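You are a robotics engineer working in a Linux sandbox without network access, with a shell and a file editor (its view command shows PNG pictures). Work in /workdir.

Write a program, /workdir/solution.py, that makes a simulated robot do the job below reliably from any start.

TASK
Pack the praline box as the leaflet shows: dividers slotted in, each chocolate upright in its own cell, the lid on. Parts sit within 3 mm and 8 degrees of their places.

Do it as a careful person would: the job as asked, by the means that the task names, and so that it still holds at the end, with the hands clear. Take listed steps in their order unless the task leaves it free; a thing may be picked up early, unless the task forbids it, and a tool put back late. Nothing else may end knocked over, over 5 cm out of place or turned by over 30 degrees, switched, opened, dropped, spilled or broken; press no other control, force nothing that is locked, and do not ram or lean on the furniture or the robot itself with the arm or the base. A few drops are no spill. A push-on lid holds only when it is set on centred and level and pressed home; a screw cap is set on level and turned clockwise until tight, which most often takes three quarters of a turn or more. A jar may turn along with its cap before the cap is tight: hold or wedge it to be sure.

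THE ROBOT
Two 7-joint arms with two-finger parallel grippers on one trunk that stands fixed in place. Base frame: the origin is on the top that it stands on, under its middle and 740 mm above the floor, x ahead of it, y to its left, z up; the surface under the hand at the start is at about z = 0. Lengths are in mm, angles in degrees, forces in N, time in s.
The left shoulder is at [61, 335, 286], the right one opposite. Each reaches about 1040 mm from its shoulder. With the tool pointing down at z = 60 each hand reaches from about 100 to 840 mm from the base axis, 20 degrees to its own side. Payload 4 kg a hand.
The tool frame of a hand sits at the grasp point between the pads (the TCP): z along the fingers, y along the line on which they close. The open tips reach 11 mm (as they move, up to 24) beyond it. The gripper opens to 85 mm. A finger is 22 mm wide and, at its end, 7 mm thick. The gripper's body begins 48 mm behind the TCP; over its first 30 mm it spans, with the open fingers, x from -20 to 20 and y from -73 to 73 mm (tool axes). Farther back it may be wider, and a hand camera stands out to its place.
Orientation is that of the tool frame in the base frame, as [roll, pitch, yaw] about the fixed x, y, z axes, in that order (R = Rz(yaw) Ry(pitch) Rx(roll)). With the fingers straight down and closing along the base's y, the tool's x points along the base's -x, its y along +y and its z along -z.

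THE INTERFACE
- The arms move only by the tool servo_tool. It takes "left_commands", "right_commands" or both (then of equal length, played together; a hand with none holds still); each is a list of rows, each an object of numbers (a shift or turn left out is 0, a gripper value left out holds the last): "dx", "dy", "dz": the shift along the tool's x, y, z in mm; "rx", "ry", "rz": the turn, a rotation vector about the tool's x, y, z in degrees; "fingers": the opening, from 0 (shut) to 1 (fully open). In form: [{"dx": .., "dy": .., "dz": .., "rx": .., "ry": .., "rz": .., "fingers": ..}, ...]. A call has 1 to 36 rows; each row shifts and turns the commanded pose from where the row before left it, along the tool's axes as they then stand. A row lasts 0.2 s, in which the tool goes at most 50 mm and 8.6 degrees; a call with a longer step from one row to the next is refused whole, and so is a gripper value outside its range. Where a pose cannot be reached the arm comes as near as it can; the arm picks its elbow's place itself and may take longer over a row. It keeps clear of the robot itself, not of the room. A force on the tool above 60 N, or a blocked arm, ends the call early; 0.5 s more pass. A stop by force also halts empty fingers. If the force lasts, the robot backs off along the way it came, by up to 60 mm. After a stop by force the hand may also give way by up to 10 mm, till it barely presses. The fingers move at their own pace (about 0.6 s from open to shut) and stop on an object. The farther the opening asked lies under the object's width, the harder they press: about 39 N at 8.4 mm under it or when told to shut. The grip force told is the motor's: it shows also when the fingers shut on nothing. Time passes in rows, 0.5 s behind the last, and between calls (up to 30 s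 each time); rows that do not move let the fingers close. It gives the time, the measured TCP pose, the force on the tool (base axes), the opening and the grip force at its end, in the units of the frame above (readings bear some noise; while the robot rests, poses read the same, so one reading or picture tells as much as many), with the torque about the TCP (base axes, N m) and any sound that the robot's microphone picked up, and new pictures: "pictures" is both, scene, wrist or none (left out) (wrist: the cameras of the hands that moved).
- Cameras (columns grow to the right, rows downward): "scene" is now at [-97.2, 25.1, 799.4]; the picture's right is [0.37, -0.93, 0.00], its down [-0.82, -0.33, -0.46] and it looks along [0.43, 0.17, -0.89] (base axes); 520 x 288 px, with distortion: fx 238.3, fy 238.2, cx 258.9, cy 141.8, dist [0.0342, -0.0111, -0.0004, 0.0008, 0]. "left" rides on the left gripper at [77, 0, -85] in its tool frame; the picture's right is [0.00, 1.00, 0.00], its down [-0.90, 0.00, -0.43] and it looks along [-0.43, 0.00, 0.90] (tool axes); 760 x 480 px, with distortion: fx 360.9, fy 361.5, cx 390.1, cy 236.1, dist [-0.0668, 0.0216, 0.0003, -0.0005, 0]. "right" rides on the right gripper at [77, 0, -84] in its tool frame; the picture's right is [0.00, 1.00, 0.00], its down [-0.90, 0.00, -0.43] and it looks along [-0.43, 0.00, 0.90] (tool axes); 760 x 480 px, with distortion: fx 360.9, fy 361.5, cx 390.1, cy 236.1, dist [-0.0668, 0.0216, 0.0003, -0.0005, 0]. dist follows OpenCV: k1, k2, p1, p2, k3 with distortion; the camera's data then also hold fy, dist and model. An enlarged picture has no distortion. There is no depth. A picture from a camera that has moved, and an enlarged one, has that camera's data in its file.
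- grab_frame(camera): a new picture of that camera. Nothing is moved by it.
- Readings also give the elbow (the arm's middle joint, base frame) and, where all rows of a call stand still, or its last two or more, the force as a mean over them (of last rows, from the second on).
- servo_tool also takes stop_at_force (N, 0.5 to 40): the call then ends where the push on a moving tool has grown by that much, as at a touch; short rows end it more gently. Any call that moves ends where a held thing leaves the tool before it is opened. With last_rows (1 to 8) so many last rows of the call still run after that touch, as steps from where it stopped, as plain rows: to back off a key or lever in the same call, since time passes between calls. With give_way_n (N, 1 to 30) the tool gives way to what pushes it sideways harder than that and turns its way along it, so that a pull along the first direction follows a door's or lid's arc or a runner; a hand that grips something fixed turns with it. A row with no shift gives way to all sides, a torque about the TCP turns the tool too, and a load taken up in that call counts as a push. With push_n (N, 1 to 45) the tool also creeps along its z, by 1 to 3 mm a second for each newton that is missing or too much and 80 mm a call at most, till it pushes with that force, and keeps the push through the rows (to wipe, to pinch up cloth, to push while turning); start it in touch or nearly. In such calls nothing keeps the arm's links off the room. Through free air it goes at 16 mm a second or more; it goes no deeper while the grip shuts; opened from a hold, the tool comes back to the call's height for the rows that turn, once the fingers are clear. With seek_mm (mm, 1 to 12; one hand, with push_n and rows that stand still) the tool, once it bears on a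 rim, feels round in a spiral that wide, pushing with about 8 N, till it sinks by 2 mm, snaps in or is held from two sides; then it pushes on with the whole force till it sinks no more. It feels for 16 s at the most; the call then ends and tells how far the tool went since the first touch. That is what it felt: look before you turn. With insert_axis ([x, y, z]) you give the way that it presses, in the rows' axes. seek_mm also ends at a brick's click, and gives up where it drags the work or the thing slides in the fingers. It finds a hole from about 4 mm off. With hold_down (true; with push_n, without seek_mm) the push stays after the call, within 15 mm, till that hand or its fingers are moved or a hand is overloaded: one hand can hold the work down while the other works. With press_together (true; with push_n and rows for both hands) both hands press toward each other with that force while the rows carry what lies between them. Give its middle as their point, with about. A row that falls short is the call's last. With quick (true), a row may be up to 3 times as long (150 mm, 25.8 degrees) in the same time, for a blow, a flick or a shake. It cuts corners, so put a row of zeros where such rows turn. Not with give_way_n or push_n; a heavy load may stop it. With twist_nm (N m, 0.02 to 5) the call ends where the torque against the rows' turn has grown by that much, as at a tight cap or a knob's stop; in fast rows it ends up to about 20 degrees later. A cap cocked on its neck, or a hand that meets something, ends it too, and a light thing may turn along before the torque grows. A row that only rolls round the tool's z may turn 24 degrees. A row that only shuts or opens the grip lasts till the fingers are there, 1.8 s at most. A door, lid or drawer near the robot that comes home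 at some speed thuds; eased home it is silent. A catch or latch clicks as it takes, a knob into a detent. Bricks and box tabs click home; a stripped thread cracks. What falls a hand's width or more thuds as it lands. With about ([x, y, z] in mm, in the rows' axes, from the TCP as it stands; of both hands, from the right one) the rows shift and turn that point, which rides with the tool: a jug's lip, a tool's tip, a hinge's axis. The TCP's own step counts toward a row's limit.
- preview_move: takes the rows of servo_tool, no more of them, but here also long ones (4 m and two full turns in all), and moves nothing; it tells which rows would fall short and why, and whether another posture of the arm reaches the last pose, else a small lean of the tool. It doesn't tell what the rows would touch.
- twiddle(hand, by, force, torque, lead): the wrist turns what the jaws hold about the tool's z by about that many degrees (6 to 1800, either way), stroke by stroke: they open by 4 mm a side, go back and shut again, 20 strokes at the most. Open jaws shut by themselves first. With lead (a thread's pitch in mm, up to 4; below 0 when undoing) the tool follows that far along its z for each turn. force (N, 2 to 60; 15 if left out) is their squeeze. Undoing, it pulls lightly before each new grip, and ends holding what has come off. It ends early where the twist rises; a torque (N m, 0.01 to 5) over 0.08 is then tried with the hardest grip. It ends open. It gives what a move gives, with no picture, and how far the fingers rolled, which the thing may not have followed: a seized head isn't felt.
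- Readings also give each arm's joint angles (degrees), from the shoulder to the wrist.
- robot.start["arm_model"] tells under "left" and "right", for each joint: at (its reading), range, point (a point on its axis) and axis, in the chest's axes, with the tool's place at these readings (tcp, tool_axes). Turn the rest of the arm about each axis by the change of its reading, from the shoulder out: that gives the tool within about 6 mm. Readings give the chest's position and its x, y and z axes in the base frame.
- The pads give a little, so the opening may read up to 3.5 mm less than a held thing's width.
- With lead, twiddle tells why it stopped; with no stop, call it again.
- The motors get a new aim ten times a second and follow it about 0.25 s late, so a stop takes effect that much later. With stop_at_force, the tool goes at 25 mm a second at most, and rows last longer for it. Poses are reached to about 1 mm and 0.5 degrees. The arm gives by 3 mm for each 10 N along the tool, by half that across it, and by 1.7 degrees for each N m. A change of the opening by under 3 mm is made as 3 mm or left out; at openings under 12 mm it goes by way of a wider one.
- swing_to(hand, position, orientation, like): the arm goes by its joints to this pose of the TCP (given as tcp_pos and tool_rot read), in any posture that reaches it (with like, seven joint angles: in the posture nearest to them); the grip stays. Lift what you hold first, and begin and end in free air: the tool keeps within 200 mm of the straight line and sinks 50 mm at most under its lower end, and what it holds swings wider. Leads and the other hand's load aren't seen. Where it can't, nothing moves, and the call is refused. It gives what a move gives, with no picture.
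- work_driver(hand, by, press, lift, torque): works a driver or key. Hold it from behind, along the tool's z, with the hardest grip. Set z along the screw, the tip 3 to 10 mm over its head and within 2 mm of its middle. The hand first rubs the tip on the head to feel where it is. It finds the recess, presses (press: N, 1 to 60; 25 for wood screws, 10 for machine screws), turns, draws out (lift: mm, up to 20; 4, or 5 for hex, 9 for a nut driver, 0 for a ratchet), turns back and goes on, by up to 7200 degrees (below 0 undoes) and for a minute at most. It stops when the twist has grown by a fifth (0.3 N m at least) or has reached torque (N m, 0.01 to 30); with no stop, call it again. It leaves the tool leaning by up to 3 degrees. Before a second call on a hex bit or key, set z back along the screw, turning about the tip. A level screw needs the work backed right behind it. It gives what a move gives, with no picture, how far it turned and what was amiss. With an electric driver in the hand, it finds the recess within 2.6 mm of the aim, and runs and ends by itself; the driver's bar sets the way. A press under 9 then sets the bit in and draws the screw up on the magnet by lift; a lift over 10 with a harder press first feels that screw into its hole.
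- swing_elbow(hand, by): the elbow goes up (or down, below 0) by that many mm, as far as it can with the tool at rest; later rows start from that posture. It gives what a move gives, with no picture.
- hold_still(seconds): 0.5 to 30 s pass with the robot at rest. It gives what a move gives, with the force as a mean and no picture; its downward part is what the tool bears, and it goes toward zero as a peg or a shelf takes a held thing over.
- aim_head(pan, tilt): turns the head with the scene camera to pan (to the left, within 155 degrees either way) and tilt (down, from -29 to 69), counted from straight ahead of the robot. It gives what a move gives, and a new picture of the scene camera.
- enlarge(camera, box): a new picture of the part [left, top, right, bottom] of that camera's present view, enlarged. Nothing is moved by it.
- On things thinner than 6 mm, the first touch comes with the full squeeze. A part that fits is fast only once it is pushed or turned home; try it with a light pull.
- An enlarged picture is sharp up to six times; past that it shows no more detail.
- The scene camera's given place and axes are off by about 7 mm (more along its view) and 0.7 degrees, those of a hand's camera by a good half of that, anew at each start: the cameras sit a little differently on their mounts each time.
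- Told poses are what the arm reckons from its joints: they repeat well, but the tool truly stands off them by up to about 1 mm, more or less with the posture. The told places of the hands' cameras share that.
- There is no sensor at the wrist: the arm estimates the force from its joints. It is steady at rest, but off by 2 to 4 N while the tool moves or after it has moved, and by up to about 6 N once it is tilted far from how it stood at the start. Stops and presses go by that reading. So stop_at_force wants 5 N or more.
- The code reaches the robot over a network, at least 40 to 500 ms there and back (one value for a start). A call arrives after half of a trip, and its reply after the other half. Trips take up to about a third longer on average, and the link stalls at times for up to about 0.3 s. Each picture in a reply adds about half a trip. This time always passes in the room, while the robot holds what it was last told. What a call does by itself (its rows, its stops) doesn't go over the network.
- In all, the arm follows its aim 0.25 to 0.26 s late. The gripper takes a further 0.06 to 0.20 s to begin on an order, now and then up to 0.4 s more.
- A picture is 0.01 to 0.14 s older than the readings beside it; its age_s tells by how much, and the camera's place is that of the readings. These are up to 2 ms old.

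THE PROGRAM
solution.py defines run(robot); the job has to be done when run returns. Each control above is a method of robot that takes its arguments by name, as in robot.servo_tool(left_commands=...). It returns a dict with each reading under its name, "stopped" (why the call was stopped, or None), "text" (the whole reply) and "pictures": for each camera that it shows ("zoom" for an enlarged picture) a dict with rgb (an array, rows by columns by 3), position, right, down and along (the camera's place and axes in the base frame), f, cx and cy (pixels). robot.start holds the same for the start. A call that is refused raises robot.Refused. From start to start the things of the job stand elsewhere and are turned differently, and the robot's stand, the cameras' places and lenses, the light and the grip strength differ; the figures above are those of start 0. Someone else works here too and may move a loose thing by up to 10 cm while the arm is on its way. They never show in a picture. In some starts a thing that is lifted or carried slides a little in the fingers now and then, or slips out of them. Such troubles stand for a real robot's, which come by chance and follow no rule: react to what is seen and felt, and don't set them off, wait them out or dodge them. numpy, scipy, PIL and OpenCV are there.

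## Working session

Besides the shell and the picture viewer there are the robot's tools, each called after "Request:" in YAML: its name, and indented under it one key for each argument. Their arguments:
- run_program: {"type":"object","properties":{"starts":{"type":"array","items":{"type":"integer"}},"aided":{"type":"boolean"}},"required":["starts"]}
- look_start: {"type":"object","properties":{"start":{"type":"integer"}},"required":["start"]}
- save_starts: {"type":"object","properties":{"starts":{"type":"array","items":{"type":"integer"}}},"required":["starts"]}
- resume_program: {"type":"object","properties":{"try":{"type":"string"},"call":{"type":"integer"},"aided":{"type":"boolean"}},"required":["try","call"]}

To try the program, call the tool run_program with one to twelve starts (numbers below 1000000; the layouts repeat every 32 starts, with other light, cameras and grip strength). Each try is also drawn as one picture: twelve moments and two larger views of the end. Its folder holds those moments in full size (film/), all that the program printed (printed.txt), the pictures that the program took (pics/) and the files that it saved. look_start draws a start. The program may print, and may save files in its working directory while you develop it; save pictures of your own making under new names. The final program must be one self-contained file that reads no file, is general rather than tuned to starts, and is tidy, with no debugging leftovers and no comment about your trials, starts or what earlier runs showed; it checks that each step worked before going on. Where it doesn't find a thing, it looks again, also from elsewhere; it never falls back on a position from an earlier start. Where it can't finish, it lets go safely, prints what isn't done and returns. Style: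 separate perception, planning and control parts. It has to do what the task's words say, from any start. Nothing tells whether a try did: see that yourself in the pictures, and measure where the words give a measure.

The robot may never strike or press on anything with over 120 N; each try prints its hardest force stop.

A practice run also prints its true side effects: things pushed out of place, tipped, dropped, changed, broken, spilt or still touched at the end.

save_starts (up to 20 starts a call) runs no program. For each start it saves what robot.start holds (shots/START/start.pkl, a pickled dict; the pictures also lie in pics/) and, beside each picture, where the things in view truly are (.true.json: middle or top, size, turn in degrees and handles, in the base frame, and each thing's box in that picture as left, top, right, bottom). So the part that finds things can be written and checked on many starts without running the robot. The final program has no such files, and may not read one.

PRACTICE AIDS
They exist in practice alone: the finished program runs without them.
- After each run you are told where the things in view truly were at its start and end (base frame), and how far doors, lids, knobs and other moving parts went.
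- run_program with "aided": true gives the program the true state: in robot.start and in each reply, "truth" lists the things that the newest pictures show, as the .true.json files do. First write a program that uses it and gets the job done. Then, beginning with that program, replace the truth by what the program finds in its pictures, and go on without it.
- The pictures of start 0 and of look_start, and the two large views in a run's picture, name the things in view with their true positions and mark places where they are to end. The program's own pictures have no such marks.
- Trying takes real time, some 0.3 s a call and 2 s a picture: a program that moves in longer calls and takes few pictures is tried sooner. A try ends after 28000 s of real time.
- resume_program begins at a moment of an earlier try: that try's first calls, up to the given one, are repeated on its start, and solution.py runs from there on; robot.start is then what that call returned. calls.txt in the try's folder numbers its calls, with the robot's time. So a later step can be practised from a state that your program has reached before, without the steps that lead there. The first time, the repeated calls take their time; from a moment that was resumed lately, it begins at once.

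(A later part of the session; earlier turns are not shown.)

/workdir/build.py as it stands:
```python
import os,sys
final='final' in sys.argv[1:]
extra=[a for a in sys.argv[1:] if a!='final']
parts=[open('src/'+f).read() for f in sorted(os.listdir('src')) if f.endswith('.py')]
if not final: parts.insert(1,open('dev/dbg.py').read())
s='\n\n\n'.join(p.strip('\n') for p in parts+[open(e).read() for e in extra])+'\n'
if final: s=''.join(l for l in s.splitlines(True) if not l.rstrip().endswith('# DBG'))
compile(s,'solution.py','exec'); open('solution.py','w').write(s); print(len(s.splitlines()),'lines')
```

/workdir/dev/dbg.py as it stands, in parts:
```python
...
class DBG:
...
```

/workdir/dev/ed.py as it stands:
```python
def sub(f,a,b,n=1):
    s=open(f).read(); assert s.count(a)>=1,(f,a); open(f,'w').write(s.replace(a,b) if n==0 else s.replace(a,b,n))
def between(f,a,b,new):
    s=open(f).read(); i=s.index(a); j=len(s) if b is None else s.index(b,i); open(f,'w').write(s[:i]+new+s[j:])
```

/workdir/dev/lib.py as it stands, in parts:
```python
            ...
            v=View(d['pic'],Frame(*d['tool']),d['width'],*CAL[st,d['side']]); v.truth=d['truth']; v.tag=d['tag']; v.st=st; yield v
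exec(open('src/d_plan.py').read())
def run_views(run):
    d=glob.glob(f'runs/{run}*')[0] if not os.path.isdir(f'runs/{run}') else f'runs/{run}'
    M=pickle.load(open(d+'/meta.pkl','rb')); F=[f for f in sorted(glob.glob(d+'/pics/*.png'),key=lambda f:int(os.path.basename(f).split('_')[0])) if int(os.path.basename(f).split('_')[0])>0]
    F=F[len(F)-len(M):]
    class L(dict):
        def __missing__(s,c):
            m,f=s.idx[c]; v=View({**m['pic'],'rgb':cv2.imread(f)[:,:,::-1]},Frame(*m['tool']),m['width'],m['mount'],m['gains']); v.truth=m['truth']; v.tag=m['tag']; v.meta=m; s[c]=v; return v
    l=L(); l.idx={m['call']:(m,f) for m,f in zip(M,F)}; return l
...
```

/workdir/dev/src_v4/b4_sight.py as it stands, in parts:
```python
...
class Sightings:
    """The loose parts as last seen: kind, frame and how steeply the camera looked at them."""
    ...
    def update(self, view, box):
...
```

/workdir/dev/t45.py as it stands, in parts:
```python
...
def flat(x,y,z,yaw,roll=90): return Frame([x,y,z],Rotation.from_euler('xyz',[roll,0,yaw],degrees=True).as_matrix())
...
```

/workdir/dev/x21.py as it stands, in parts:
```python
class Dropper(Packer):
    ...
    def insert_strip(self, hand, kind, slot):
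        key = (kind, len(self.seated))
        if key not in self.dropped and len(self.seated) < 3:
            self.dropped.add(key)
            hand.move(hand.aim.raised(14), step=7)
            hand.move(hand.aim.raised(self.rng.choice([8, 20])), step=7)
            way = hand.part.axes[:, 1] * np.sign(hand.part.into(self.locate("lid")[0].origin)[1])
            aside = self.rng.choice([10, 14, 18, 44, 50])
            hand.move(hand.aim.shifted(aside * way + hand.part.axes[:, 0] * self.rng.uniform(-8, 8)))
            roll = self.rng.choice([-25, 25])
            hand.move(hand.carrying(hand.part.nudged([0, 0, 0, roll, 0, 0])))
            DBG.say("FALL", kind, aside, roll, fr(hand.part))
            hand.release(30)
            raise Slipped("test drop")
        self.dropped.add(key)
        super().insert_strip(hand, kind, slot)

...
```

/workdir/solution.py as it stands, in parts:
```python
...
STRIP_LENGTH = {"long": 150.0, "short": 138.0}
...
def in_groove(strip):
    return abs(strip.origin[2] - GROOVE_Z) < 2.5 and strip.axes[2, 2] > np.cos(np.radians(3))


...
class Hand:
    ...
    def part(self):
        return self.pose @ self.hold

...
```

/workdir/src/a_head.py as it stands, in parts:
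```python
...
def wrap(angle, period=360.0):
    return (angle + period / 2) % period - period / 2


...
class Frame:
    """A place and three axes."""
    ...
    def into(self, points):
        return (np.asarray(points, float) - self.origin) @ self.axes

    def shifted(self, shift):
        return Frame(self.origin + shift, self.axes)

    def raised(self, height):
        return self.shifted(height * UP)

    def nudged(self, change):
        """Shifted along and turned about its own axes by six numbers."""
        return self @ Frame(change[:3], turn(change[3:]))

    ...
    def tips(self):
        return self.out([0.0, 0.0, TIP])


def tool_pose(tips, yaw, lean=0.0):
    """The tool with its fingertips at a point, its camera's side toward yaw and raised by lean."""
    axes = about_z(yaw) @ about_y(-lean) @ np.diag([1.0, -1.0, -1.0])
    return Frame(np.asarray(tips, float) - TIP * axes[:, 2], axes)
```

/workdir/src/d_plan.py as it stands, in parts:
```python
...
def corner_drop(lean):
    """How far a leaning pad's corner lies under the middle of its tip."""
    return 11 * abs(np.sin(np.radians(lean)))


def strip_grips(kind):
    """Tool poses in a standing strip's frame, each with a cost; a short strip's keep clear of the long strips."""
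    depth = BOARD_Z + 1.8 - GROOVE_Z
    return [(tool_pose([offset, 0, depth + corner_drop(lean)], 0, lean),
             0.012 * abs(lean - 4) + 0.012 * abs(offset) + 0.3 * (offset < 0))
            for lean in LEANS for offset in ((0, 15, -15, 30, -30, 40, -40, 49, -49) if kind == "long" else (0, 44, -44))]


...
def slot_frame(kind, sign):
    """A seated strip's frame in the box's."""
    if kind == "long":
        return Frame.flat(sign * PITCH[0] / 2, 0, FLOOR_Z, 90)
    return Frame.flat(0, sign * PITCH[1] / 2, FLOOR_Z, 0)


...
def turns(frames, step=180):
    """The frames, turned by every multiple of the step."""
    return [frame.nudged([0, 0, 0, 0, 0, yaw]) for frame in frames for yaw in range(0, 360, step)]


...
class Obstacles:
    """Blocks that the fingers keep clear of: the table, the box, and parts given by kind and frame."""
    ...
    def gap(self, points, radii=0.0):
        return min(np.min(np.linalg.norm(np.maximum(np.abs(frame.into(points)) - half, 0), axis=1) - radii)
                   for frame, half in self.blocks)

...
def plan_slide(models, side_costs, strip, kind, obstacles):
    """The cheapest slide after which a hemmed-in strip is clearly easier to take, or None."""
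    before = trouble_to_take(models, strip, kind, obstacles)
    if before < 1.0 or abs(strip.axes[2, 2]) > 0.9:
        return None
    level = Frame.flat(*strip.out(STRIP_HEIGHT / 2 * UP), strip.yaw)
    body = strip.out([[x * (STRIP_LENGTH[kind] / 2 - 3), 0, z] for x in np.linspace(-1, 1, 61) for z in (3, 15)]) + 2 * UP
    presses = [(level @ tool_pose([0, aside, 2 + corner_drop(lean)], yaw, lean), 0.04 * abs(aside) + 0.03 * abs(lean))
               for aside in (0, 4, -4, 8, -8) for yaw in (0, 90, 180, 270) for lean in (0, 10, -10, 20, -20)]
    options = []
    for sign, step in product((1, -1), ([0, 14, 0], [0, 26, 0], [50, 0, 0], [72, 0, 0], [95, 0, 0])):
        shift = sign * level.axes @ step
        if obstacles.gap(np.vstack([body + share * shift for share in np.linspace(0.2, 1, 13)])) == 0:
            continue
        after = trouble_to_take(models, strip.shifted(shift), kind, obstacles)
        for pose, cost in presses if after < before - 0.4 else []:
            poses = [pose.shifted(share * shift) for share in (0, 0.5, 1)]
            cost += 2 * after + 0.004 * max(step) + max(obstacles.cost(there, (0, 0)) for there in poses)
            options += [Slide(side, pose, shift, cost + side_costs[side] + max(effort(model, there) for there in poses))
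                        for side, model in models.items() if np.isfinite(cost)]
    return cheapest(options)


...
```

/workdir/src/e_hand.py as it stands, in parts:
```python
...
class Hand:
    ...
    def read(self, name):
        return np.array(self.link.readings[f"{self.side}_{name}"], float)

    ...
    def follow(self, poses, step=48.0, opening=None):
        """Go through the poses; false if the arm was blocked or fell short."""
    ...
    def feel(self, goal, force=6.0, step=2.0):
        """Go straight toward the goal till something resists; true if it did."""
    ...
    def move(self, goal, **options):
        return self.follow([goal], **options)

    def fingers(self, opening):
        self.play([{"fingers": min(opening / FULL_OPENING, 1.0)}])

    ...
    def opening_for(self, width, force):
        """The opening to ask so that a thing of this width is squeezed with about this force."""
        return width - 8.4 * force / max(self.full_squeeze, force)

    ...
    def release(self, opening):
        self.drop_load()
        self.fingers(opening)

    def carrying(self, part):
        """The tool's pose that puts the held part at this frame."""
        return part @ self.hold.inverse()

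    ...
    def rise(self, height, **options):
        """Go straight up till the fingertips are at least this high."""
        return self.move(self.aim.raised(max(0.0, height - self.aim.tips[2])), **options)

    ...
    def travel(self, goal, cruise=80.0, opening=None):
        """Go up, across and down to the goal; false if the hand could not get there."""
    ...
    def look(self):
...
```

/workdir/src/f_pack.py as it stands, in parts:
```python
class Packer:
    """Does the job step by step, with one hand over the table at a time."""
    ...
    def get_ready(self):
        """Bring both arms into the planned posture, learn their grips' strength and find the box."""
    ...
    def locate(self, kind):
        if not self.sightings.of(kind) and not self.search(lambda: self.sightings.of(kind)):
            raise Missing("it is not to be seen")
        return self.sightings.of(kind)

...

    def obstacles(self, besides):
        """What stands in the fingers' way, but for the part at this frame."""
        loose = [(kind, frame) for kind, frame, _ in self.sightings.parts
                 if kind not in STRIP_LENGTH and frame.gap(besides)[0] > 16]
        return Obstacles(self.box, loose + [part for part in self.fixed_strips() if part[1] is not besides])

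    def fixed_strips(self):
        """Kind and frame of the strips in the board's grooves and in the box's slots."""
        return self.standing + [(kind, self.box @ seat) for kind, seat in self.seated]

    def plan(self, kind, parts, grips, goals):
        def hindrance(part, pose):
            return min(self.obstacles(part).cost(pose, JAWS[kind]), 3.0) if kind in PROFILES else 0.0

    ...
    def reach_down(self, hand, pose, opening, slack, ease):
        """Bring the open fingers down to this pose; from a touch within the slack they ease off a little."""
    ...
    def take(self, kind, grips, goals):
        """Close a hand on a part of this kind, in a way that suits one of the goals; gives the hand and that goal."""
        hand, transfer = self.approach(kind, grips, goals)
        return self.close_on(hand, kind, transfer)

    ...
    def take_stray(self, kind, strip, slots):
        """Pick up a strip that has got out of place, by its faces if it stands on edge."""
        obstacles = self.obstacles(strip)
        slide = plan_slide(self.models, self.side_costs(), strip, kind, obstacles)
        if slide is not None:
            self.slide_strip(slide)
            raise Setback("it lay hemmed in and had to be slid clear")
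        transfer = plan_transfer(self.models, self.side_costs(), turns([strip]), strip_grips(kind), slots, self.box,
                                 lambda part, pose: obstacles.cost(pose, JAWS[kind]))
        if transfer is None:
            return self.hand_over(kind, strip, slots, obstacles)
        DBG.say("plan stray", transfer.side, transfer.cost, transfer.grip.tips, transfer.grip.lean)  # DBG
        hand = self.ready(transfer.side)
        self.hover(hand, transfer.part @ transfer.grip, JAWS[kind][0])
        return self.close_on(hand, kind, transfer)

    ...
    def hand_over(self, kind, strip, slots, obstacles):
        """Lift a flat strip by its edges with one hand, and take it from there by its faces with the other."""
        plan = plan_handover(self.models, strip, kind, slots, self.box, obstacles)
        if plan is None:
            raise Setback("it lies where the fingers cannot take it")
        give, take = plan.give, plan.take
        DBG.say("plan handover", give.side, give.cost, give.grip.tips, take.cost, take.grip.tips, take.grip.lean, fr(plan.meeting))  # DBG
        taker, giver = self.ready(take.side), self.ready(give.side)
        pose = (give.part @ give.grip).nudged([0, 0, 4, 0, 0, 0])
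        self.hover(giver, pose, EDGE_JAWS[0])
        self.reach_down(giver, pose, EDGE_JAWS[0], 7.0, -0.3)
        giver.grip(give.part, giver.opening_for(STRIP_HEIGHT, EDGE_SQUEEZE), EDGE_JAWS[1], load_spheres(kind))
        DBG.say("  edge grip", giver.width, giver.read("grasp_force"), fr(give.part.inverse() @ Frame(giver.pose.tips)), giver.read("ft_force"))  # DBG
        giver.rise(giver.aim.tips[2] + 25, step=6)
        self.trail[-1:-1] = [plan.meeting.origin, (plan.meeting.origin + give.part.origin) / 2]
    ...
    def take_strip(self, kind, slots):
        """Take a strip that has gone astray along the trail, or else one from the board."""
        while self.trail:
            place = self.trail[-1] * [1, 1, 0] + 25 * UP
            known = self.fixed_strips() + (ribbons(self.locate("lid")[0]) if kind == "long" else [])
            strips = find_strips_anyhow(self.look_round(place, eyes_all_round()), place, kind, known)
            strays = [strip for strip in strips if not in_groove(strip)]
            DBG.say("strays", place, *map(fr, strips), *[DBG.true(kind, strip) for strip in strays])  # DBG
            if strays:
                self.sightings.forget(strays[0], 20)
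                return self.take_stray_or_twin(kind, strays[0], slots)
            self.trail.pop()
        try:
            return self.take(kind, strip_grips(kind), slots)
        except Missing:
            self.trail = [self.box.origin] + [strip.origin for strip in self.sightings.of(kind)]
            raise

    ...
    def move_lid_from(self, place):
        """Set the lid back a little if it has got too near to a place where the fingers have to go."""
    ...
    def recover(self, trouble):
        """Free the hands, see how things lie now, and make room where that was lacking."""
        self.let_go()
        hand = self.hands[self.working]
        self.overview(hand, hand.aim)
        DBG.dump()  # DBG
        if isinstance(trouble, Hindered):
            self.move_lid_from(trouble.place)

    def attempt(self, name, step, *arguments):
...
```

```bash
cd /workdir && cat > dev/t46.py <<'E'
exec(open('dev/lib.py').read())
for run in ('036_start169','036_start160'):
    V=run_views(run)
    n=0
    for c,(m,f) in V.idx.items():
        if m['tag']=='overview' and n<2:
            n+=1
            v=V[c]; s=Sightings(); s.update(v,None)
            print(run,c,[(k,np.round(f.origin).tolist()) for k,f,_ in s.parts])
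E
python3 dev/t46.py
```

```text
036_start169 52 [('long', [207.0, 61.0, 13.0]), ('foil', [289.0, 134.0, 4.0]), ('lid', [398.0, 85.0, 20.0])]
036_start169 76 [('long', [207.0, 62.0, 13.0])]
036_start160 70 [('long', [188.0, 542.0, 13.0]), ('foil', [248.0, 599.0, 4.0]), ('foil', [246.0, 573.0, 4.0]), ('foil', [245.0, 530.0, 4.0]), ('lid', [375.0, 532.0, 19.0])]
036_start160 96 [('long', [188.0, 543.0, 13.0]), ('foil', [246.0, 601.0, 4.0]), ('lid', [374.0, 532.0, 20.0])]
```

```bash
cd /workdir && python3 - <<'E'
exec(open('dev/ed.py').read())
f = 'src/f_pack.py'
between(f, '    def obstacles(self, besides):', '    def fixed_strips', '''    def obstacles(self, kind, part):
        """What stands in the fingers' way to a part; a fallen gold strip may itself have been sighted as foil."""
        ignored = [*STRIP_LENGTH, "foil"] if kind == "long" else STRIP_LENGTH
        loose = [(name, frame) for name, frame, _ in self.sightings.parts if name not in ignored and frame.gap(part)[0] > 16]
        return Obstacles(self.box, loose + [(name, frame) for name, frame in self.fixed_strips() if frame is not part])

''')
sub(f, 'self.obstacles(part).cost', 'self.obstacles(kind, part).cost')
sub(f, 'obstacles = self.obstacles(strip)', 'obstacles = self.obstacles(kind, strip)')
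sub(f, '''            strays = [strip for strip in strips if not in_groove(strip)]
''', '''            self.standing += [(kind, strip) for strip in strips if in_groove(strip)]
            strays = [strip for strip in strips if not in_groove(strip)]
''')
sub(f, '''        if isinstance(trouble, Hindered):
            self.move_lid_from(trouble.place)
''', '''        for place in [trouble.place] if isinstance(trouble, Hindered) else []:
            self.move_lid_from(place)
        for _, strip in self.standing:
            self.move_lid_from(strip.origin)
''')
sub(f, '''        for place in [trouble.place] if isinstance(trouble, Hindered) else []:
            self.move_lid_from(place)
''', '''        if isinstance(trouble, Hindered):
            self.move_lid_from(trouble.place)
''')
sub('src/d_plan.py', 'for z in (3, 15)])', 'for z in (4.5, 13.5)])')
# the test drops a strip only over the board
sub('dev/x21.py', "if key not in self.dropped and len(self.seated) < 3:", "if key not in self.dropped and len(self.seated) < 3 and hand.part.origin[2] < 30:")
E
python3 build.py dev/x21.py && python3 -c "import ast;ast.parse(open('solution.py').read())"
```

```text
2231 lines
```

Request:
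run_program:
  starts: [181,182,155,160,166,169]
  aided: true

```text
start 181: the program ran to its end; ended at 591 s after 295 calls; force stops 0; side effects: none; picture: runs/037_start181/film.png
truly, at the start (base frame, mm): long divider strip middle [143.0, 130.0, 22.0], turned -93.0 degrees; long divider strip middle [176.0, 129.0, 22.0], turned -93.0 degrees; short divider strip middle [209.0, 127.0, 22.0], turned -93.0 degrees; short divider strip middle [242.0, 126.0, 22.0], turned -93.0 degrees; ribboned lid middle [344.0, 121.0, 38.0], turned -93.0 degrees; cherry bonbon middle [245.0, -454.0, 16.0], turned -93.0 degrees; pistachio praline middle [238.0, -614.0, 16.0], turned -53.0 degrees; white truffle middle [242.0, -534.0, 16.0], turned -13.0 degrees; hazelnut praline middle [322.0, -538.0, 16.0], turned 27.0 degrees; foil bonbon middle [318.0, -618.0, 16.0], turned 67.0 degrees; hazelnut praline middle [325.0, -458.0, 16.0], turned 107.0 degrees; praline leaflet middle [563.0, -192.0, 133.0], turned -93.0 degrees; praline box middle [325.0, -215.0, 34.0], turned -90.0 degrees; packing jig middle [325.0, -215.0, 13.0], turned -90.0 degrees; praline tray middle [262.0, -535.0, 6.0], turned -93.0 degrees; divider board middle [275.0, 125.0, 10.0], turned -93.0 degrees
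truly, at the end (base frame, mm): long divider strip middle [116.0, 130.0, 1.0], turned -93.0 degrees; long divider strip middle [176.0, 129.0, 22.0], turned -93.0 degrees; short divider strip middle [209.0, 128.0, 22.0], turned -93.0 degrees; short divider strip middle [242.0, 126.0, 22.0], turned -93.0 degrees; ribboned lid middle [345.0, 121.0, 38.0], turned -93.0 degrees; cherry bonbon middle [245.0, -454.0, 16.0], turned -93.0 degrees; pistachio praline middle [238.0, -614.0, 16.0], turned -53.0 degrees; white truffle middle [242.0, -534.0, 16.0], turned -13.0 degrees; hazelnut praline middle [322.0, -538.0, 16.0], turned 27.0 degrees; foil bonbon middle [318.0, -618.0, 16.0], turned 67.0 degrees; hazelnut praline middle [325.0, -458.0, 16.0], turned 107.0 degrees; white truffle middle [172.0, -531.0, 16.0], turned 147.0 degrees; pistachio praline middle [168.0, -611.0, 16.0], turned -173.0 degrees; cherry bonbon middle [175.0, -451.0, 16.0], turned -133.0 degrees; praline tray middle [262.0, -535.0, 6.0], turned -93.0 degrees; fountain parts board middle [120.0, 940.0, 10.0], turned -90.0 degrees
long divider: test drop
long divider: it lay hemmed in and had to be slid clear
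long divider: it slipped out of the fingers
long divider: the fingers closed on nothing
long divider: it lies where the fingers cannot take it
long divider: it lies where the fingers cannot take it
long divider: it lies where the fingers cannot take it
long divider: it lies where the fingers cannot take it
undone ['4 of the dividers', 'the pralines', 'the lid']

start 182: the program ran to its end; ended at 923 s after 457 calls; force stops 0; side effects: none; picture: runs/037_start182/film.png
truly, at the start (base frame, mm): long divider strip middle [195.0, 281.0, 22.0], turned -84.0 degrees; long divider strip middle [227.0, 285.0, 22.0], turned -84.0 degrees; short divider strip middle [260.0, 288.0, 22.0], turned -84.0 degrees; short divider strip middle [293.0, 292.0, 22.0], turned -84.0 degrees; ribboned lid middle [395.0, 304.0, 38.0], turned -84.0 degrees; cherry bonbon middle [309.0, -230.0, 16.0], turned -96.0 degrees; pistachio praline middle [293.0, -389.0, 16.0], turned -56.0 degrees; white truffle middle [301.0, -309.0, 16.0], turned -16.0 degrees; hazelnut praline middle [380.0, -317.0, 16.0], turned 24.0 degrees; foil bonbon middle [372.0, -397.0, 16.0], turned 64.0 degrees; hazelnut praline middle [389.0, -238.0, 16.0], turned 104.0 degrees; white truffle middle [231.0, -302.0, 16.0], turned 144.0 degrees; pistachio praline middle [223.0, -381.0, 16.0], turned -176.0 degrees; cherry bonbon middle [240.0, -222.0, 16.0], turned -136.0 degrees; praline leaflet middle [610.0, -59.0, 133.0], turned -92.0 degrees; praline tray middle [321.0, -311.0, 6.0], turned -96.0 degrees
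truly, at the end (base frame, mm): ribboned lid middle [327.0, -15.0, 52.0], turned -90.0 degrees; cherry bonbon middle [309.0, -230.0, 16.0], turned -96.0 degrees; pistachio praline middle [293.0, -389.0, 16.0], turned -56.0 degrees; white truffle middle [301.0, -309.0, 16.0], turned -16.0 degrees; hazelnut praline middle [380.0, -317.0, 16.0], turned 24.0 degrees; foil bonbon middle [372.0, -397.0, 16.0], turned 64.0 degrees; hazelnut praline middle [389.0, -238.0, 16.0], turned 104.0 degrees; white truffle middle [231.0, -302.0, 16.0], turned 144.0 degrees; pistachio praline middle [223.0, -381.0, 16.0], turned -176.0 degrees; cherry bonbon middle [240.0, -222.0, 16.0], turned -136.0 degrees
long divider: test drop
long divider: it slipped out of the fingers
long divider: it slipped out of the fingers
long divider: the fingers closed on nothing
short divider: test drop
short divider: it slipped out of the fingers
undone []

start 155: the program ran to its end; ended at 837 s after 418 calls; force stops 0; side effects: none; picture: runs/037_start155/film.png
truly, at the start (base frame, mm): long divider strip middle [199.0, 406.0, 22.0], turned -79.0 degrees; long divider strip middle [231.0, 413.0, 22.0], turned -79.0 degrees; short divider strip middle [264.0, 419.0, 22.0], turned -79.0 degrees; short divider strip middle [296.0, 426.0, 22.0], turned -79.0 degrees; ribboned lid middle [397.0, 446.0, 38.0], turned -79.0 degrees; cherry bonbon middle [317.0, -60.0, 16.0], turned -91.0 degrees; pistachio praline middle [315.0, -220.0, 16.0], turned -51.0 degrees; white truffle middle [316.0, -140.0, 16.0], turned -11.0 degrees; hazelnut praline middle [396.0, -141.0, 16.0], turned 29.0 degrees; foil bonbon middle [395.0, -221.0, 16.0], turned 69.0 degrees; hazelnut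 praline middle [397.0, -61.0, 16.0], turned 109.0 degrees; white truffle middle [246.0, -139.0, 16.0], turned 149.0 degrees; pistachio praline middle [245.0, -219.0, 16.0], turned -171.0 degrees; cherry bonbon middle [247.0, -59.0, 16.0], turned -131.0 degrees; divider board middle [329.0, 432.0, 10.0], turned -79.0 degrees; praline leaflet middle [618.0, 100.0, 133.0], turned -89.0 degrees
truly, at the end (base frame, mm): ribboned lid middle [327.0, 133.0, 52.0], turned -90.0 degrees; cherry bonbon middle [317.0, -60.0, 16.0], turned -91.0 degrees; pistachio praline middle [315.0, -220.0, 16.0], turned -51.0 degrees; white truffle middle [316.0, -140.0, 16.0], turned -11.0 degrees; hazelnut praline middle [396.0, -141.0, 16.0], turned 29.0 degrees; foil bonbon middle [395.0, -221.0, 16.0], turned 69.0 degrees; hazelnut praline middle [397.0, -61.0, 16.0], turned 109.0 degrees; white truffle middle [246.0, -139.0, 16.0], turned 149.0 degrees; pistachio praline middle [245.0, -219.0, 16.0], turned -171.0 degrees; cherry bonbon middle [247.0, -59.0, 16.0], turned -131.0 degrees; divider board middle [329.0, 432.0, 10.0], turned -79.0 degrees
long divider: test drop
short divider: test drop
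short divider: it lay hemmed in and had to be slid clear
short divider: it lay hemmed in and had to be slid clear
undone []

start 160: the program ran to its end; ended at 1738 s after 770 calls; force stops 1, the hardest at 60 N; side effects: none; picture: runs/037_start160/film.png
truly, at the start (base frame, mm): short divider strip middle [251.0, 539.0, 22.0], turned -93.0 degrees; short divider strip middle [284.0, 537.0, 22.0], turned -93.0 degrees; ribboned lid middle [387.0, 532.0, 38.0], turned -93.0 degrees; cherry bonbon middle [219.0, -45.0, 16.0], turned -83.0 degrees; pistachio praline middle [237.0, -203.0, 16.0], turned -43.0 degrees; white truffle middle [228.0, -124.0, 16.0], turned -3.0 degrees; hazelnut praline middle [308.0, -115.0, 16.0], turned 37.0 degrees; foil bonbon middle [317.0, -194.0, 16.0], turned 77.0 degrees; hazelnut praline middle [298.0, -35.0, 16.0], turned 117.0 degrees; white truffle middle [159.0, -132.0, 16.0], turned 157.0 degrees; pistachio praline middle [168.0, -212.0, 16.0], turned -163.0 degrees; cherry bonbon middle [149.0, -53.0, 16.0], turned -123.0 degrees; divider board middle [318.0, 535.0, 10.0], turned -93.0 degrees; praline leaflet middle [584.0, 141.0, 133.0], turned -87.0 degrees; praline tray middle [248.0, -122.0, 6.0], turned -83.0 degrees; praline box middle [325.0, 185.0, 34.0], turned -90.0 degrees
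truly, at the end (base frame, mm): ribboned lid middle [326.0, 188.0, 52.0], turned 90.0 degrees; cherry bonbon middle [219.0, -45.0, 16.0], turned -83.0 degrees; pistachio praline middle [237.0, -203.0, 16.0], turned -43.0 degrees; white truffle middle [228.0, -124.0, 16.0], turned -3.0 degrees; hazelnut praline middle [308.0, -115.0, 16.0], turned 37.0 degrees; foil bonbon middle [317.0, -194.0, 16.0], turned 77.0 degrees; hazelnut praline middle [298.0, -35.0, 16.0], turned 117.0 degrees; white truffle middle [159.0, -132.0, 16.0], turned 157.0 degrees; pistachio praline middle [168.0, -212.0, 16.0], turned -163.0 degrees; cherry bonbon middle [149.0, -53.0, 16.0], turned -123.0 degrees; divider board middle [318.0, 535.0, 10.0], turned -93.0 degrees
long divider: test drop
long divider: it lay hemmed in and had to be slid clear
long divider: it slipped out of the fingers
long divider: the fingers closed on nothing
long divider: it slipped out of the fingers
long divider: the fingers closed on nothing
long divider: test drop
long divider: the fingers closed on nothing
long divider: it lay hemmed in and had to be slid clear
long divider: the fingers met something
long divider: the fingers met something
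long divider: the fingers met something
long divider: the fingers met something
short divider: test drop
short divider: it lay hemmed in and had to be slid clear
undone []

start 166: the program ran to its end; ended at 789 s after 432 calls; force stops 0; side effects: none; picture: runs/037_start166/film.png
truly, at the start (base frame, mm): long divider strip middle [128.0, 108.0, 22.0], turned -94.0 degrees; long divider strip middle [161.0, 105.0, 22.0], turned -94.0 degrees; short divider strip middle [193.0, 103.0, 22.0], turned -94.0 degrees; short divider strip middle [226.0, 101.0, 22.0], turned -94.0 degrees; ribboned lid middle [329.0, 93.0, 38.0], turned -94.0 degrees; cherry bonbon middle [316.0, -477.0, 16.0], turned -114.0 degrees; white truffle middle [283.0, -550.0, 16.0], turned -34.0 degrees; hazelnut praline middle [356.0, -583.0, 16.0], turned 6.0 degrees; foil bonbon middle [323.0, -656.0, 16.0], turned 46.0 degrees; hazelnut praline middle [389.0, -510.0, 16.0], turned 86.0 degrees; cherry bonbon middle [252.0, -448.0, 16.0], turned -154.0 degrees; praline tray middle [301.0, -558.0, 6.0], turned -114.0 degrees; praline box middle [325.0, -215.0, 34.0], turned -90.0 degrees; praline leaflet middle [615.0, -209.0, 133.0], turned -91.0 degrees; packing jig middle [325.0, -215.0, 13.0], turned -90.0 degrees; divider board middle [260.0, 98.0, 10.0], turned -94.0 degrees
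truly, at the end (base frame, mm): ribboned lid middle [329.0, -216.0, 52.0], turned -90.0 degrees; cherry bonbon middle [316.0, -477.0, 16.0], turned -114.0 degrees; pistachio praline middle [250.0, -623.0, 16.0], turned -74.0 degrees; white truffle middle [283.0, -550.0, 16.0], turned -34.0 degrees; hazelnut praline middle [356.0, -583.0, 16.0], turned 6.0 degrees; foil bonbon middle [323.0, -656.0, 16.0], turned 46.0 degrees; hazelnut praline middle [389.0, -510.0, 16.0], turned 86.0 degrees; white truffle middle [219.0, -521.0, 16.0], turned 126.0 degrees; pistachio praline middle [186.0, -594.0, 16.0], turned 166.0 degrees; cherry bonbon middle [252.0, -448.0, 16.0], turned -154.0 degrees; praline tray middle [301.0, -558.0, 6.0], turned -114.0 degrees
long divider: test drop
long divider: the fingers closed on nothing
long divider: it slipped out of the fingers
short divider: test drop
short divider: it lay hemmed in and had to be slid clear
undone []

start 169: the program ran to its end; ended at 698 s after 314 calls; force stops 1, the hardest at 60 N; side effects: none; picture: runs/037_start169/film.png
truly, at the start (base frame, mm): long divider strip middle [206.0, 61.0, 22.0], turned -84.0 degrees; long divider strip middle [238.0, 65.0, 22.0], turned -84.0 degrees; short divider strip middle [271.0, 68.0, 22.0], turned -84.0 degrees; short divider strip middle [304.0, 72.0, 22.0], turned -84.0 degrees; ribboned lid middle [406.0, 83.0, 38.0], turned -84.0 degrees; cherry bonbon middle [240.0, -475.0, 16.0], turned -83.0 degrees; pistachio praline middle [260.0, -634.0, 16.0], turned -43.0 degrees; white truffle middle [250.0, -555.0, 16.0], turned -3.0 degrees; hazelnut praline middle [329.0, -544.0, 16.0], turned 37.0 degrees; foil bonbon middle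 [340.0, -624.0, 16.0], turned 77.0 degrees; hazelnut praline middle [319.0, -465.0, 16.0], turned 117.0 degrees; white truffle middle [180.0, -564.0, 16.0], turned 157.0 degrees; pistachio praline middle [191.0, -643.0, 16.0], turned -163.0 degrees; cherry bonbon middle [170.0, -484.0, 16.0], turned -123.0 degrees; praline leaflet middle [622.0, -214.0, 133.0], turned -88.0 degrees; praline tray middle [270.0, -552.0, 6.0], turned -83.0 degrees
truly, at the end (base frame, mm): long divider strip middle [206.0, 61.0, 22.0], turned -84.0 degrees; long divider strip middle [294.0, -54.0, 21.0], turned -85.0 degrees; short divider strip middle [271.0, 68.0, 22.0], turned -84.0 degrees; short divider strip middle [305.0, 72.0, 22.0], turned -84.0 degrees; ribboned lid middle [408.0, 84.0, 38.0], turned -83.0 degrees; cherry bonbon middle [240.0, -475.0, 16.0], turned -83.0 degrees; pistachio praline middle [260.0, -634.0, 16.0], turned -43.0 degrees; white truffle middle [250.0, -555.0, 16.0], turned -3.0 degrees; hazelnut praline middle [329.0, -544.0, 16.0], turned 37.0 degrees; foil bonbon middle [340.0, -624.0, 16.0], turned 77.0 degrees; hazelnut praline middle [319.0, -465.0, 16.0], turned 117.0 degrees; white truffle middle [180.0, -564.0, 16.0], turned 157.0 degrees; pistachio praline middle [191.0, -643.0, 16.0], turned -163.0 degrees; cherry bonbon middle [170.0, -484.0, 16.0], turned -123.0 degrees; praline tray middle [270.0, -552.0, 6.0], turned -83.0 degrees
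long divider: test drop
long divider: it lay hemmed in and had to be slid clear
long divider: it lay hemmed in and had to be slid clear
long divider: it slipped out of the fingers
long divider: it slipped out of the fingers
long divider: it slipped out of the fingers
long divider: the fingers closed on nothing
long divider: it slipped out of the fingers
undone ['4 of the dividers', 'the pralines', 'the lid']
```

```bash
cd /workdir; for s in 181 182 160 166 169; do echo == $s; grep -E 'FORCE|SLIP|nothing|plan handover|  touch|edge grip|taken|END lid' runs/037_start$s/log.txt | sed -E 's/stopped in row ([0-9]+).*/r\1/; s/plan handover/H/; s/SETBACK (long|short) divider the fingers//; s/\([0-9.]+ -?[0-9.]+ 170.*//' | cut -c1-110 | grep -vE 'touch \[' | head -24; done; grep -E 'END|  box' runs/037_start166/log.txt | tail -5 | cut -c1-140
```

```text
== 181
[123 237] H right 0.0 [0. 0. 9.] 0.41 [30.   0.   8.8] 0.0 
[154 320]   edge grip 17.8 17.0 (0.7 1.0 7.7 | 90.0 87.6 -0.3) [ 2.6 -3.1  7.7]
[157 325] SLIP [163.29 116.86 133.1 ] 11.2 0.1 r3
[181 363] H right 0.0 [0. 0. 9.] 0.53 [40.   0.   8.8] 0.0 
[192 398]   touch (-0.4 -0.7 -3.8 | 0.1 -0.1 -0.1) [ 0.9 -1.2  3.9]
[194 401]  closed on nothing
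== 182
[114 196] H right 0.0 [0. 0. 9.] 0.65 [30.    0.   12.56] -20.0 
[142 269]   edge grip 15.6 18.1 (-2.2 -1.0 9.9 | 90.0 -83.6 0.0) [0.6 2.3 6. ]
[143 270] SLIP [215.82 285.45  28.2 ] 14.1 0.2 r3
[163 298] H right 0.0 [0. 0. 9.] 0.65 [30.    0.   12.56] -20.0 
[177 343]   edge grip 12.9 5.9 (-3.1 -2.6 10.3 | 90.0 -84.0 -0.2) [-0.2  0.4  8.1]
[178 344] SLIP [211.86 286.96  30.6 ] 13.5 0.0 r3
[198 373] H right 0.0 [0. 0. 9.] 0.65 [30.    0.   12.56] -20.0 
[211 416]   touch (0.1 0.2 -3.7 | -0.2 -0.1 -0.1) [0.3 3.7 3.4]
[213 418]  closed on nothing
[233 443] H right 0.42 [ 0.   -1.91  9.  ] 0.47 [30.    0.    9.76] -5.0 
[247 486]   edge grip 18.0 18.0 (-2.3 -0.8 8.9 | 90.0 -83.9 0.5) [1.3 1.  4.5]
[257 506]   taken 2.7 [ 2.1 -0.9 -0.6] [1.3 1.4 0.2]
[321 642] H right 0.29 [0. 0. 9.] 0.54 [44.    0.    9.76] 5.0 
[331 676]   edge grip 18.0 18.6 (1.0 0.5 8.2 | -90.0 83.5 179.9) [0.  3.1 4.7]
[338 692]   taken 2.4 [ 0.2  0.7 -0.6] [ 2.2  1.4 -0.6]
[368 753] SLIP [277.88 242.47  85.29] 0.0 23.5 r4
[391 784] H right 0.18 [0. 0. 9.] 0.64 [44.    0.    9.76] -5.0 
[407 830]   edge grip 18.0 18.3 (1.5 0.1 8.2 | -90.0 83.5 179.8) [0.9 1.1 6.6]
[416 852]   taken 2.4 [ 1.5 -1.2 -2.3] [0.7 1.8 0.8]
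[456 915] END lid (1.1 -0.9 0.1 | 0.0 0.0 -0.0) 1.0 TRUE 327 -15 52 y-90 t0 TRUE 326 -14 34 y-90 t0
== 160
[133 289] H left 0.01 [0. 0. 9.] 0.47 [30.    0.    9.76] -5.0 
[157 352]   touch (0.5 -0.8 -3.6 | 0.1 0.0 0.0) [0.9 1.2 0.7]
[159 354]   edge grip 16.5 19.2 (1.0 1.6 7.7 | -90.0 -86.9 -0.8) [2.3 1.  6.9]
[160 355] SLIP [244.78 626.36  29.7 ] 11.6 0.0 r2
[185 405] H left 0.0 [0. 0. 9.] 0.47 [30.    0.    9.76] -5.0 
[192 427]   touch (0.1 -0.0 -4.0 | -0.0 0.1 -0.0) [2.9 0.4 0.1]
[194 430]  closed on nothing
[217 472] H left 0.04 [0. 0. 9.] 0.41 [30.   0.   8.8] 0.0 
[224 496]   touch (-0.7 -0.6 -3.6 | -0.0 -0.1 -0.0) [ 1.5 -1.2  1.1]
[226 498]   edge grip 17.2 17.0 (1.0 1.2 9.6 | -90.0 -86.6 -0.2) [ 1.  -1.4  5.5]
[227 500] SLIP [239.37 629.02  31.7 ] 8.2 0.1 r3
[250 549] H left 0.06 [0. 0. 9.] 0.41 [30.   0.   8.8] 0.0 
[257 574]   touch (-0.1 -0.4 -4.0 | 0.1 0.2 0.2) [ 1.6 -0.4 -1.6]
[259 577]  closed on nothing
[285 629] H left 0.45 [0.  3.4 9. ] 0.59 [40.    0.    9.76] -5.0 
[293 652]   touch (-1.3 -0.4 -4.5 | 0.1 0.1 -0.3) [1.2 1.  0.4]
[295 654]   edge grip 18.2 16.6 (0.1 5.0 8.7 | -90.0 -86.4 0.3) [1.2 0.1 2.2]
[304 676]   taken 2.3 [0.3 0.5 0.1] [ 3.1  1.  -0.6]
[364 800] H left 0.57 [0. 0. 9.] 0.47 [30.    0.    9.76] -5.0 
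[371 823]   touch (0.5 -1.0 -3.2 | 0.1 -0.2 -0.0) [2.2 0.1 1.2]
[374 827] FORCE servo_tool r1
[374 827]  closed on nothing
[439 973]   touch (4.3 0.8 -18.7 | 0.0 -0.1 0.0) [5.  1.  0.7]
[470 1047]   touch (-3.0 -0.5 -19.9 | -0.2 0.1 0.0) [4.6 1.6 1.2]
== 166
[127 221] H right 0.0 [0. 0. 9.] 0.53 [40.   0.   8.8] 0.0 
[153 286]   touch (-0.1 0.4 -3.0 | -0.1 -0.2 -0.0) [-0.3  0.3  2.7]
[155 288]  closed on nothing
[183 343] H left 0.37 [0.   1.91 9.  ] 0.53 [30.    0.   10.71] -10.0 
[189 368]   touch (-0.8 -0.1 -3.8 | -0.1 -0.1 -0.2) [-1.  -0.3  0.5]
[191 370]   edge grip 17.9 18.1 (0.9 2.5 9.0 | -90.0 -86.3 0.3) [-1.3 -0.2  3.6]
[193 374] SLIP [144.8  112.85 209.04] 15.2 0.1 r5
[223 426] H right 0.52 [0. 0. 9.] 0.41 [30.   0.   8.8] 0.0 
[232 456]   touch (-0.3 -0.3 -3.0 | 0.1 -0.2 -0.1) [-1.  -0.5  2.7]
[234 458]   edge grip 17.9 18.5 (0.1 0.5 9.5 | 90.0 75.8 -0.2) [-0.7 -0.2  4.8]
[242 475]   taken 2.3 [-2.2  0.   1. ] [-1.9 -1.1  1.3]
[336 627] H right 0.11 [0. 0. 9.] 0.58 [44.   0.   8.8] 0.0 
[342 652]   touch (-0.0 -0.2 -3.5 | -0.1 -0.1 0.0) [-1.3 -0.9  2.6]
[344 653]   edge grip 17.9 18.1 (-0.4 0.0 9.3 | -90.0 -86.7 -179.7) [-1.1 -1.1  4.5]
[353 672]   taken 2.3 [-1.5  0.3  1.4] [-2.3 -3.4  2.5]
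[430 779] END lid (-0.1 0.0 0.1 | 0.0 0.0 -0.1) 1.0 TRUE 329 -216 52 y-90 t0 TRUE 329 -216 34 y-90 t0
== 169
[145 307] H right 0.0 [0. 0. 9.] 0.41 [30.   0.   8.8] 0.0 
[169 375]   touch (0.0 0.3 -3.3 | -0.0 -0.0 0.1) [ 0.5 -0.8 -0.6]
[171 378]   edge grip 17.3 16.8 (-0.1 -0.8 9.4 | 90.0 -83.7 0.4) [ 0.6 -0.6  3.1]
[172 379] SLIP [306.71 -51.92  29.8 ] 11.6 0.0 r3
[195 423] H right 0.0 [0. 0. 9.] 0.41 [30.   0.   8.8] 0.0 
[204 450]   edge grip 17.6 17.2 (-0.6 0.4 10.6 | 90.0 -84.2 0.4) [0.2 0.6 7.5]
[205 452] SLIP [305.29 -51.19  30.3 ] 12.4 0.1 r3
[228 494] H right 0.0 [0. 0. 9.] 0.41 [30.   0.   8.8] 0.0 
[239 526]   edge grip 17.6 18.1 (-0.0 0.6 9.2 | 90.0 -84.0 0.1) [-0.6  1.8  9.2]
[240 527] SLIP [302.9  -52.36  29.5 ] 12.4 0.1 r3
[263 570] H right 0.0 [0. 0. 9.] 0.41 [30.   0.   8.8] 0.0 
[273 603]   touch (0.6 -0.2 -2.9 | 0.0 -0.3 -0.1) [ 0.9 -1.3  0.5]
[275 605] FORCE servo_tool r1
[275 605]  closed on nothing
[300 652] H left 0.1 [0. 0. 9.] 0.47 [30.    0.    9.76] -5.0 
[308 682]   edge grip 17.6 20.6 (0.5 -0.7 10.0 | 90.0 -84.1 180.0) [ 2.8  0.2 10.1]
[309 684] SLIP [295.4  -51.94  29.5 ] 11.6 0.1 r3
[408 752] END short TRUE 329 -241 31 y180 t0 TRUE 329 -216 34 y-90 t0
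[410 754]   box (-0.0 0.4 0.0 | 0.0 0.0 0.0) 1.0 1.0 TRUE 329 -216 34 y-90 t0
[418 766]   box (-0.0 -0.2 0.0 | 0.0 0.0 -0.0) 1.0 1.0 TRUE 329 -216 34 y-90 t0
[420 767]   box (0.1 0.1 0.0 | 0.0 0.0 0.1) 1.0 1.0 TRUE 329 -216 34 y-90 t0
[430 779] END lid (-0.1 0.0 0.1 | 0.0 0.0 -0.1) 1.0 TRUE 329 -216 52 y-90 t0 TRUE 329 -216 34 y-90 t0
```

```bash
cd /workdir && cat > dev/x22.py <<'E'
VARIANTS = [("base", -0.3, 14, 0, 30), ("up1", 1.0, 14, 0, 30), ("up.4", 0.4, 14, 0, 30), ("dn2", -2.0, 14, 0, 30), ("lean8", -0.3, 14, 8, 30),
            ("lean16", -0.3, 14, 16, 30), ("lean16up", 0.7, 14, 16, 30), ("sq7", -0.3, 7, 0, 30), ("sq25", -0.3, 25, 0, 30), ("lean25", -0.3, 14, 25, 30)]


def run(robot):
    p = Packer(robot)
    p.get_ready()
    hand, slot = p.take("long", strip_grips("long"), turns([slot_frame("long", 1)]))
    start = hand.part
    hand.move(hand.aim.raised(14), step=7)
    way = hand.part.axes[:, 1] * np.sign(hand.part.into(p.locate("lid")[0].origin)[1])
    twin = [f for n, f in p.standing if n == "long"][0]
    first = (twin.origin - start.origin) @ way > 0
    side = np.sign(start.axes[:, 0] @ (hand.model.shoulder - start.origin))
    hand.move(hand.aim.raised(10).shifted(way * (45 if first else 12) + side * 105 * start.axes[:, 0]), step=15)
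    hand.move(hand.carrying(hand.part.nudged([0, 0, 0, 25, 0, 0])))
    hand.feel(hand.aim.raised(-22))
    hand.release(30)
    hand.rise(80)
    yaw0 = hand.aim.yaw
    home = None
    results = {}
    for name, ease, squeeze, lean, wide in VARIANTS * 3:
        try:
            hand.travel(tool_pose([*hand.aim.tips[:2], 90], yaw0, 0), opening=85)
            hand.look()
            t = min((t for t in DBG.truth if "long" in t["name"] and t["tilt"] > 45), key=lambda t: np.linalg.norm(t["centre"] - hand.aim.tips))
            if t["centre"][2] < 15:
                print("fell off")
                break
            yaw = yaw0 + wrap(t["yaw"] - yaw0, 180)
            home = home or Frame.flat(*t["centre"], yaw)
            pose = tool_pose([*t["centre"][:2], 21.25 + corner_drop(lean)], yaw, lean).raised(-4)
            hand.fingers(wide)
            p.reach_down(hand, pose, wide, 7.0, ease)
            f0 = hand.read("ft_force")[2]
            hand.fingers(hand.opening_for(18, squeeze))
            w, g, fz, z = hand.width, hand.read("grasp_force"), hand.read("ft_force")[2], hand.pose.tips[2] - corner_drop(lean)
            low = hand.aim
            hand.move(low.raised(25), step=6)
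            w1, g1 = hand.width, hand.read("grasp_force")
            ok = g1 > 3 and w1 > 14
            if ok:
                hand.follow([low.raised(70).nudged([0, 0, 0, 30, 0, 0]), low.raised(25)])
                ok = 1 + (hand.read("grasp_force") > 3)
                hand.feel(tool_pose([*home.origin[:2], 21 + corner_drop(lean)], home.yaw, lean), step=4)
            hand.fingers(30)
            hand.rise(60)
            results.setdefault(name, []).append("%d(w%.1f g%.0f f%.0f>%.0f z%.1f)" % (ok, w, g, f0, fz, z))
        except (Setback, ValueError) as e:
            results.setdefault(name, []).append(str(e)[:14])
            hand.rise(60)
    for name, r in results.items():
        print(name, *r)
E
python3 build.py dev/x22.py; grep -E '  box|plan|taken|in along|down along' runs/037_start166/log.txt | sed -E 's/\(.*\)//' | awk '{k=$(NF-4) $(NF-3); if ($3!="box" || k!=last) print; if ($3=="box") last=k}' | cut -c1-110 | tail -22
```

```text
2237 lines
[259 503]   down along -0.55 lat 2.85 3.16 z 39.5 pitch -0.06 [-1.1  1.   1.2]
[261 506]   down along -0.05 lat -0.04 0.03 z 28.6 pitch -0.06 [ 0.2 -0.6  0.7]
[263 509]   down along 0.21 lat 1.60 -0.09 z 22.5 pitch 0.04 [-1.2  1.9  1.8]
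[269 515]   box  0.96 0.93 TRUE 326 -218 34 y-90 t0
[269 515] plan short left 0.03 [0.   0.   9.76] 85.86 5.0 0.0
[304 568] plan slide left 0.63  [ -5.56 -94.84   0.  ]
[336 627] plan handover right 0.11 [0. 0. 9.] 0.58 [44.   0.   8.8] 0.0 
[353 672]   taken 2.3 [-1.5  0.3  1.4] [-2.3 -3.4  2.5]
[365 694]   box  0.95 0.31 TRUE 327 -218 38 y-90 t3
[365 694]   in along -1.32 lat -0.73 -0.58 z 45.0 pitch -0.18 [-2.7 -1.4 -0.5]
[368 697]   down along -1.74 lat -1.21 -0.31 z 40.1 pitch -0.57 [-3.7  0.5  0.6]
[370 700]   down along 0.13 lat 0.37 0.02 z 38.2 pitch -0.07 [-3.3 -1.   0.1]
[373 704]   down along 0.73 lat -0.93 -1.28 z 39.3 pitch -0.07 [-1.6 -0.3  0.9]
[376 708]   down along 0.28 lat 0.05 -1.56 z 38.6 pitch -0.37 [-0.5  0.5  1.9]
[378 710]   down along 0.38 lat 0.19 1.85 z 37.0 pitch 0.02 [-0.8  1.2  0.5]
[380 714]   down along -0.26 lat 2.62 2.77 z 21.2 pitch 0.13 [-2.1  1.2  4.1]
[386 720]   box  0.97 0.92 TRUE 328 -216 34 y-90 t0
[386 720] plan short left 0.15 [0.   0.   9.76] 85.9 5.0 0.0
[399 739]   box  1.0 0.88 TRUE 329 -216 34 y-90 t0
[399 739]   in along -1.00 lat -0.37 0.00 z 44.3 pitch -0.10 [ 0.3 -1.   0. ]
[401 743]   down along -0.19 lat -0.28 -0.10 z 22.4 pitch 0.10 [1.2 0.2 2.6]
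[408 752] plan lid left 0.02 [ 0.    0.   22.46] 176.7 5.0 180.0
```

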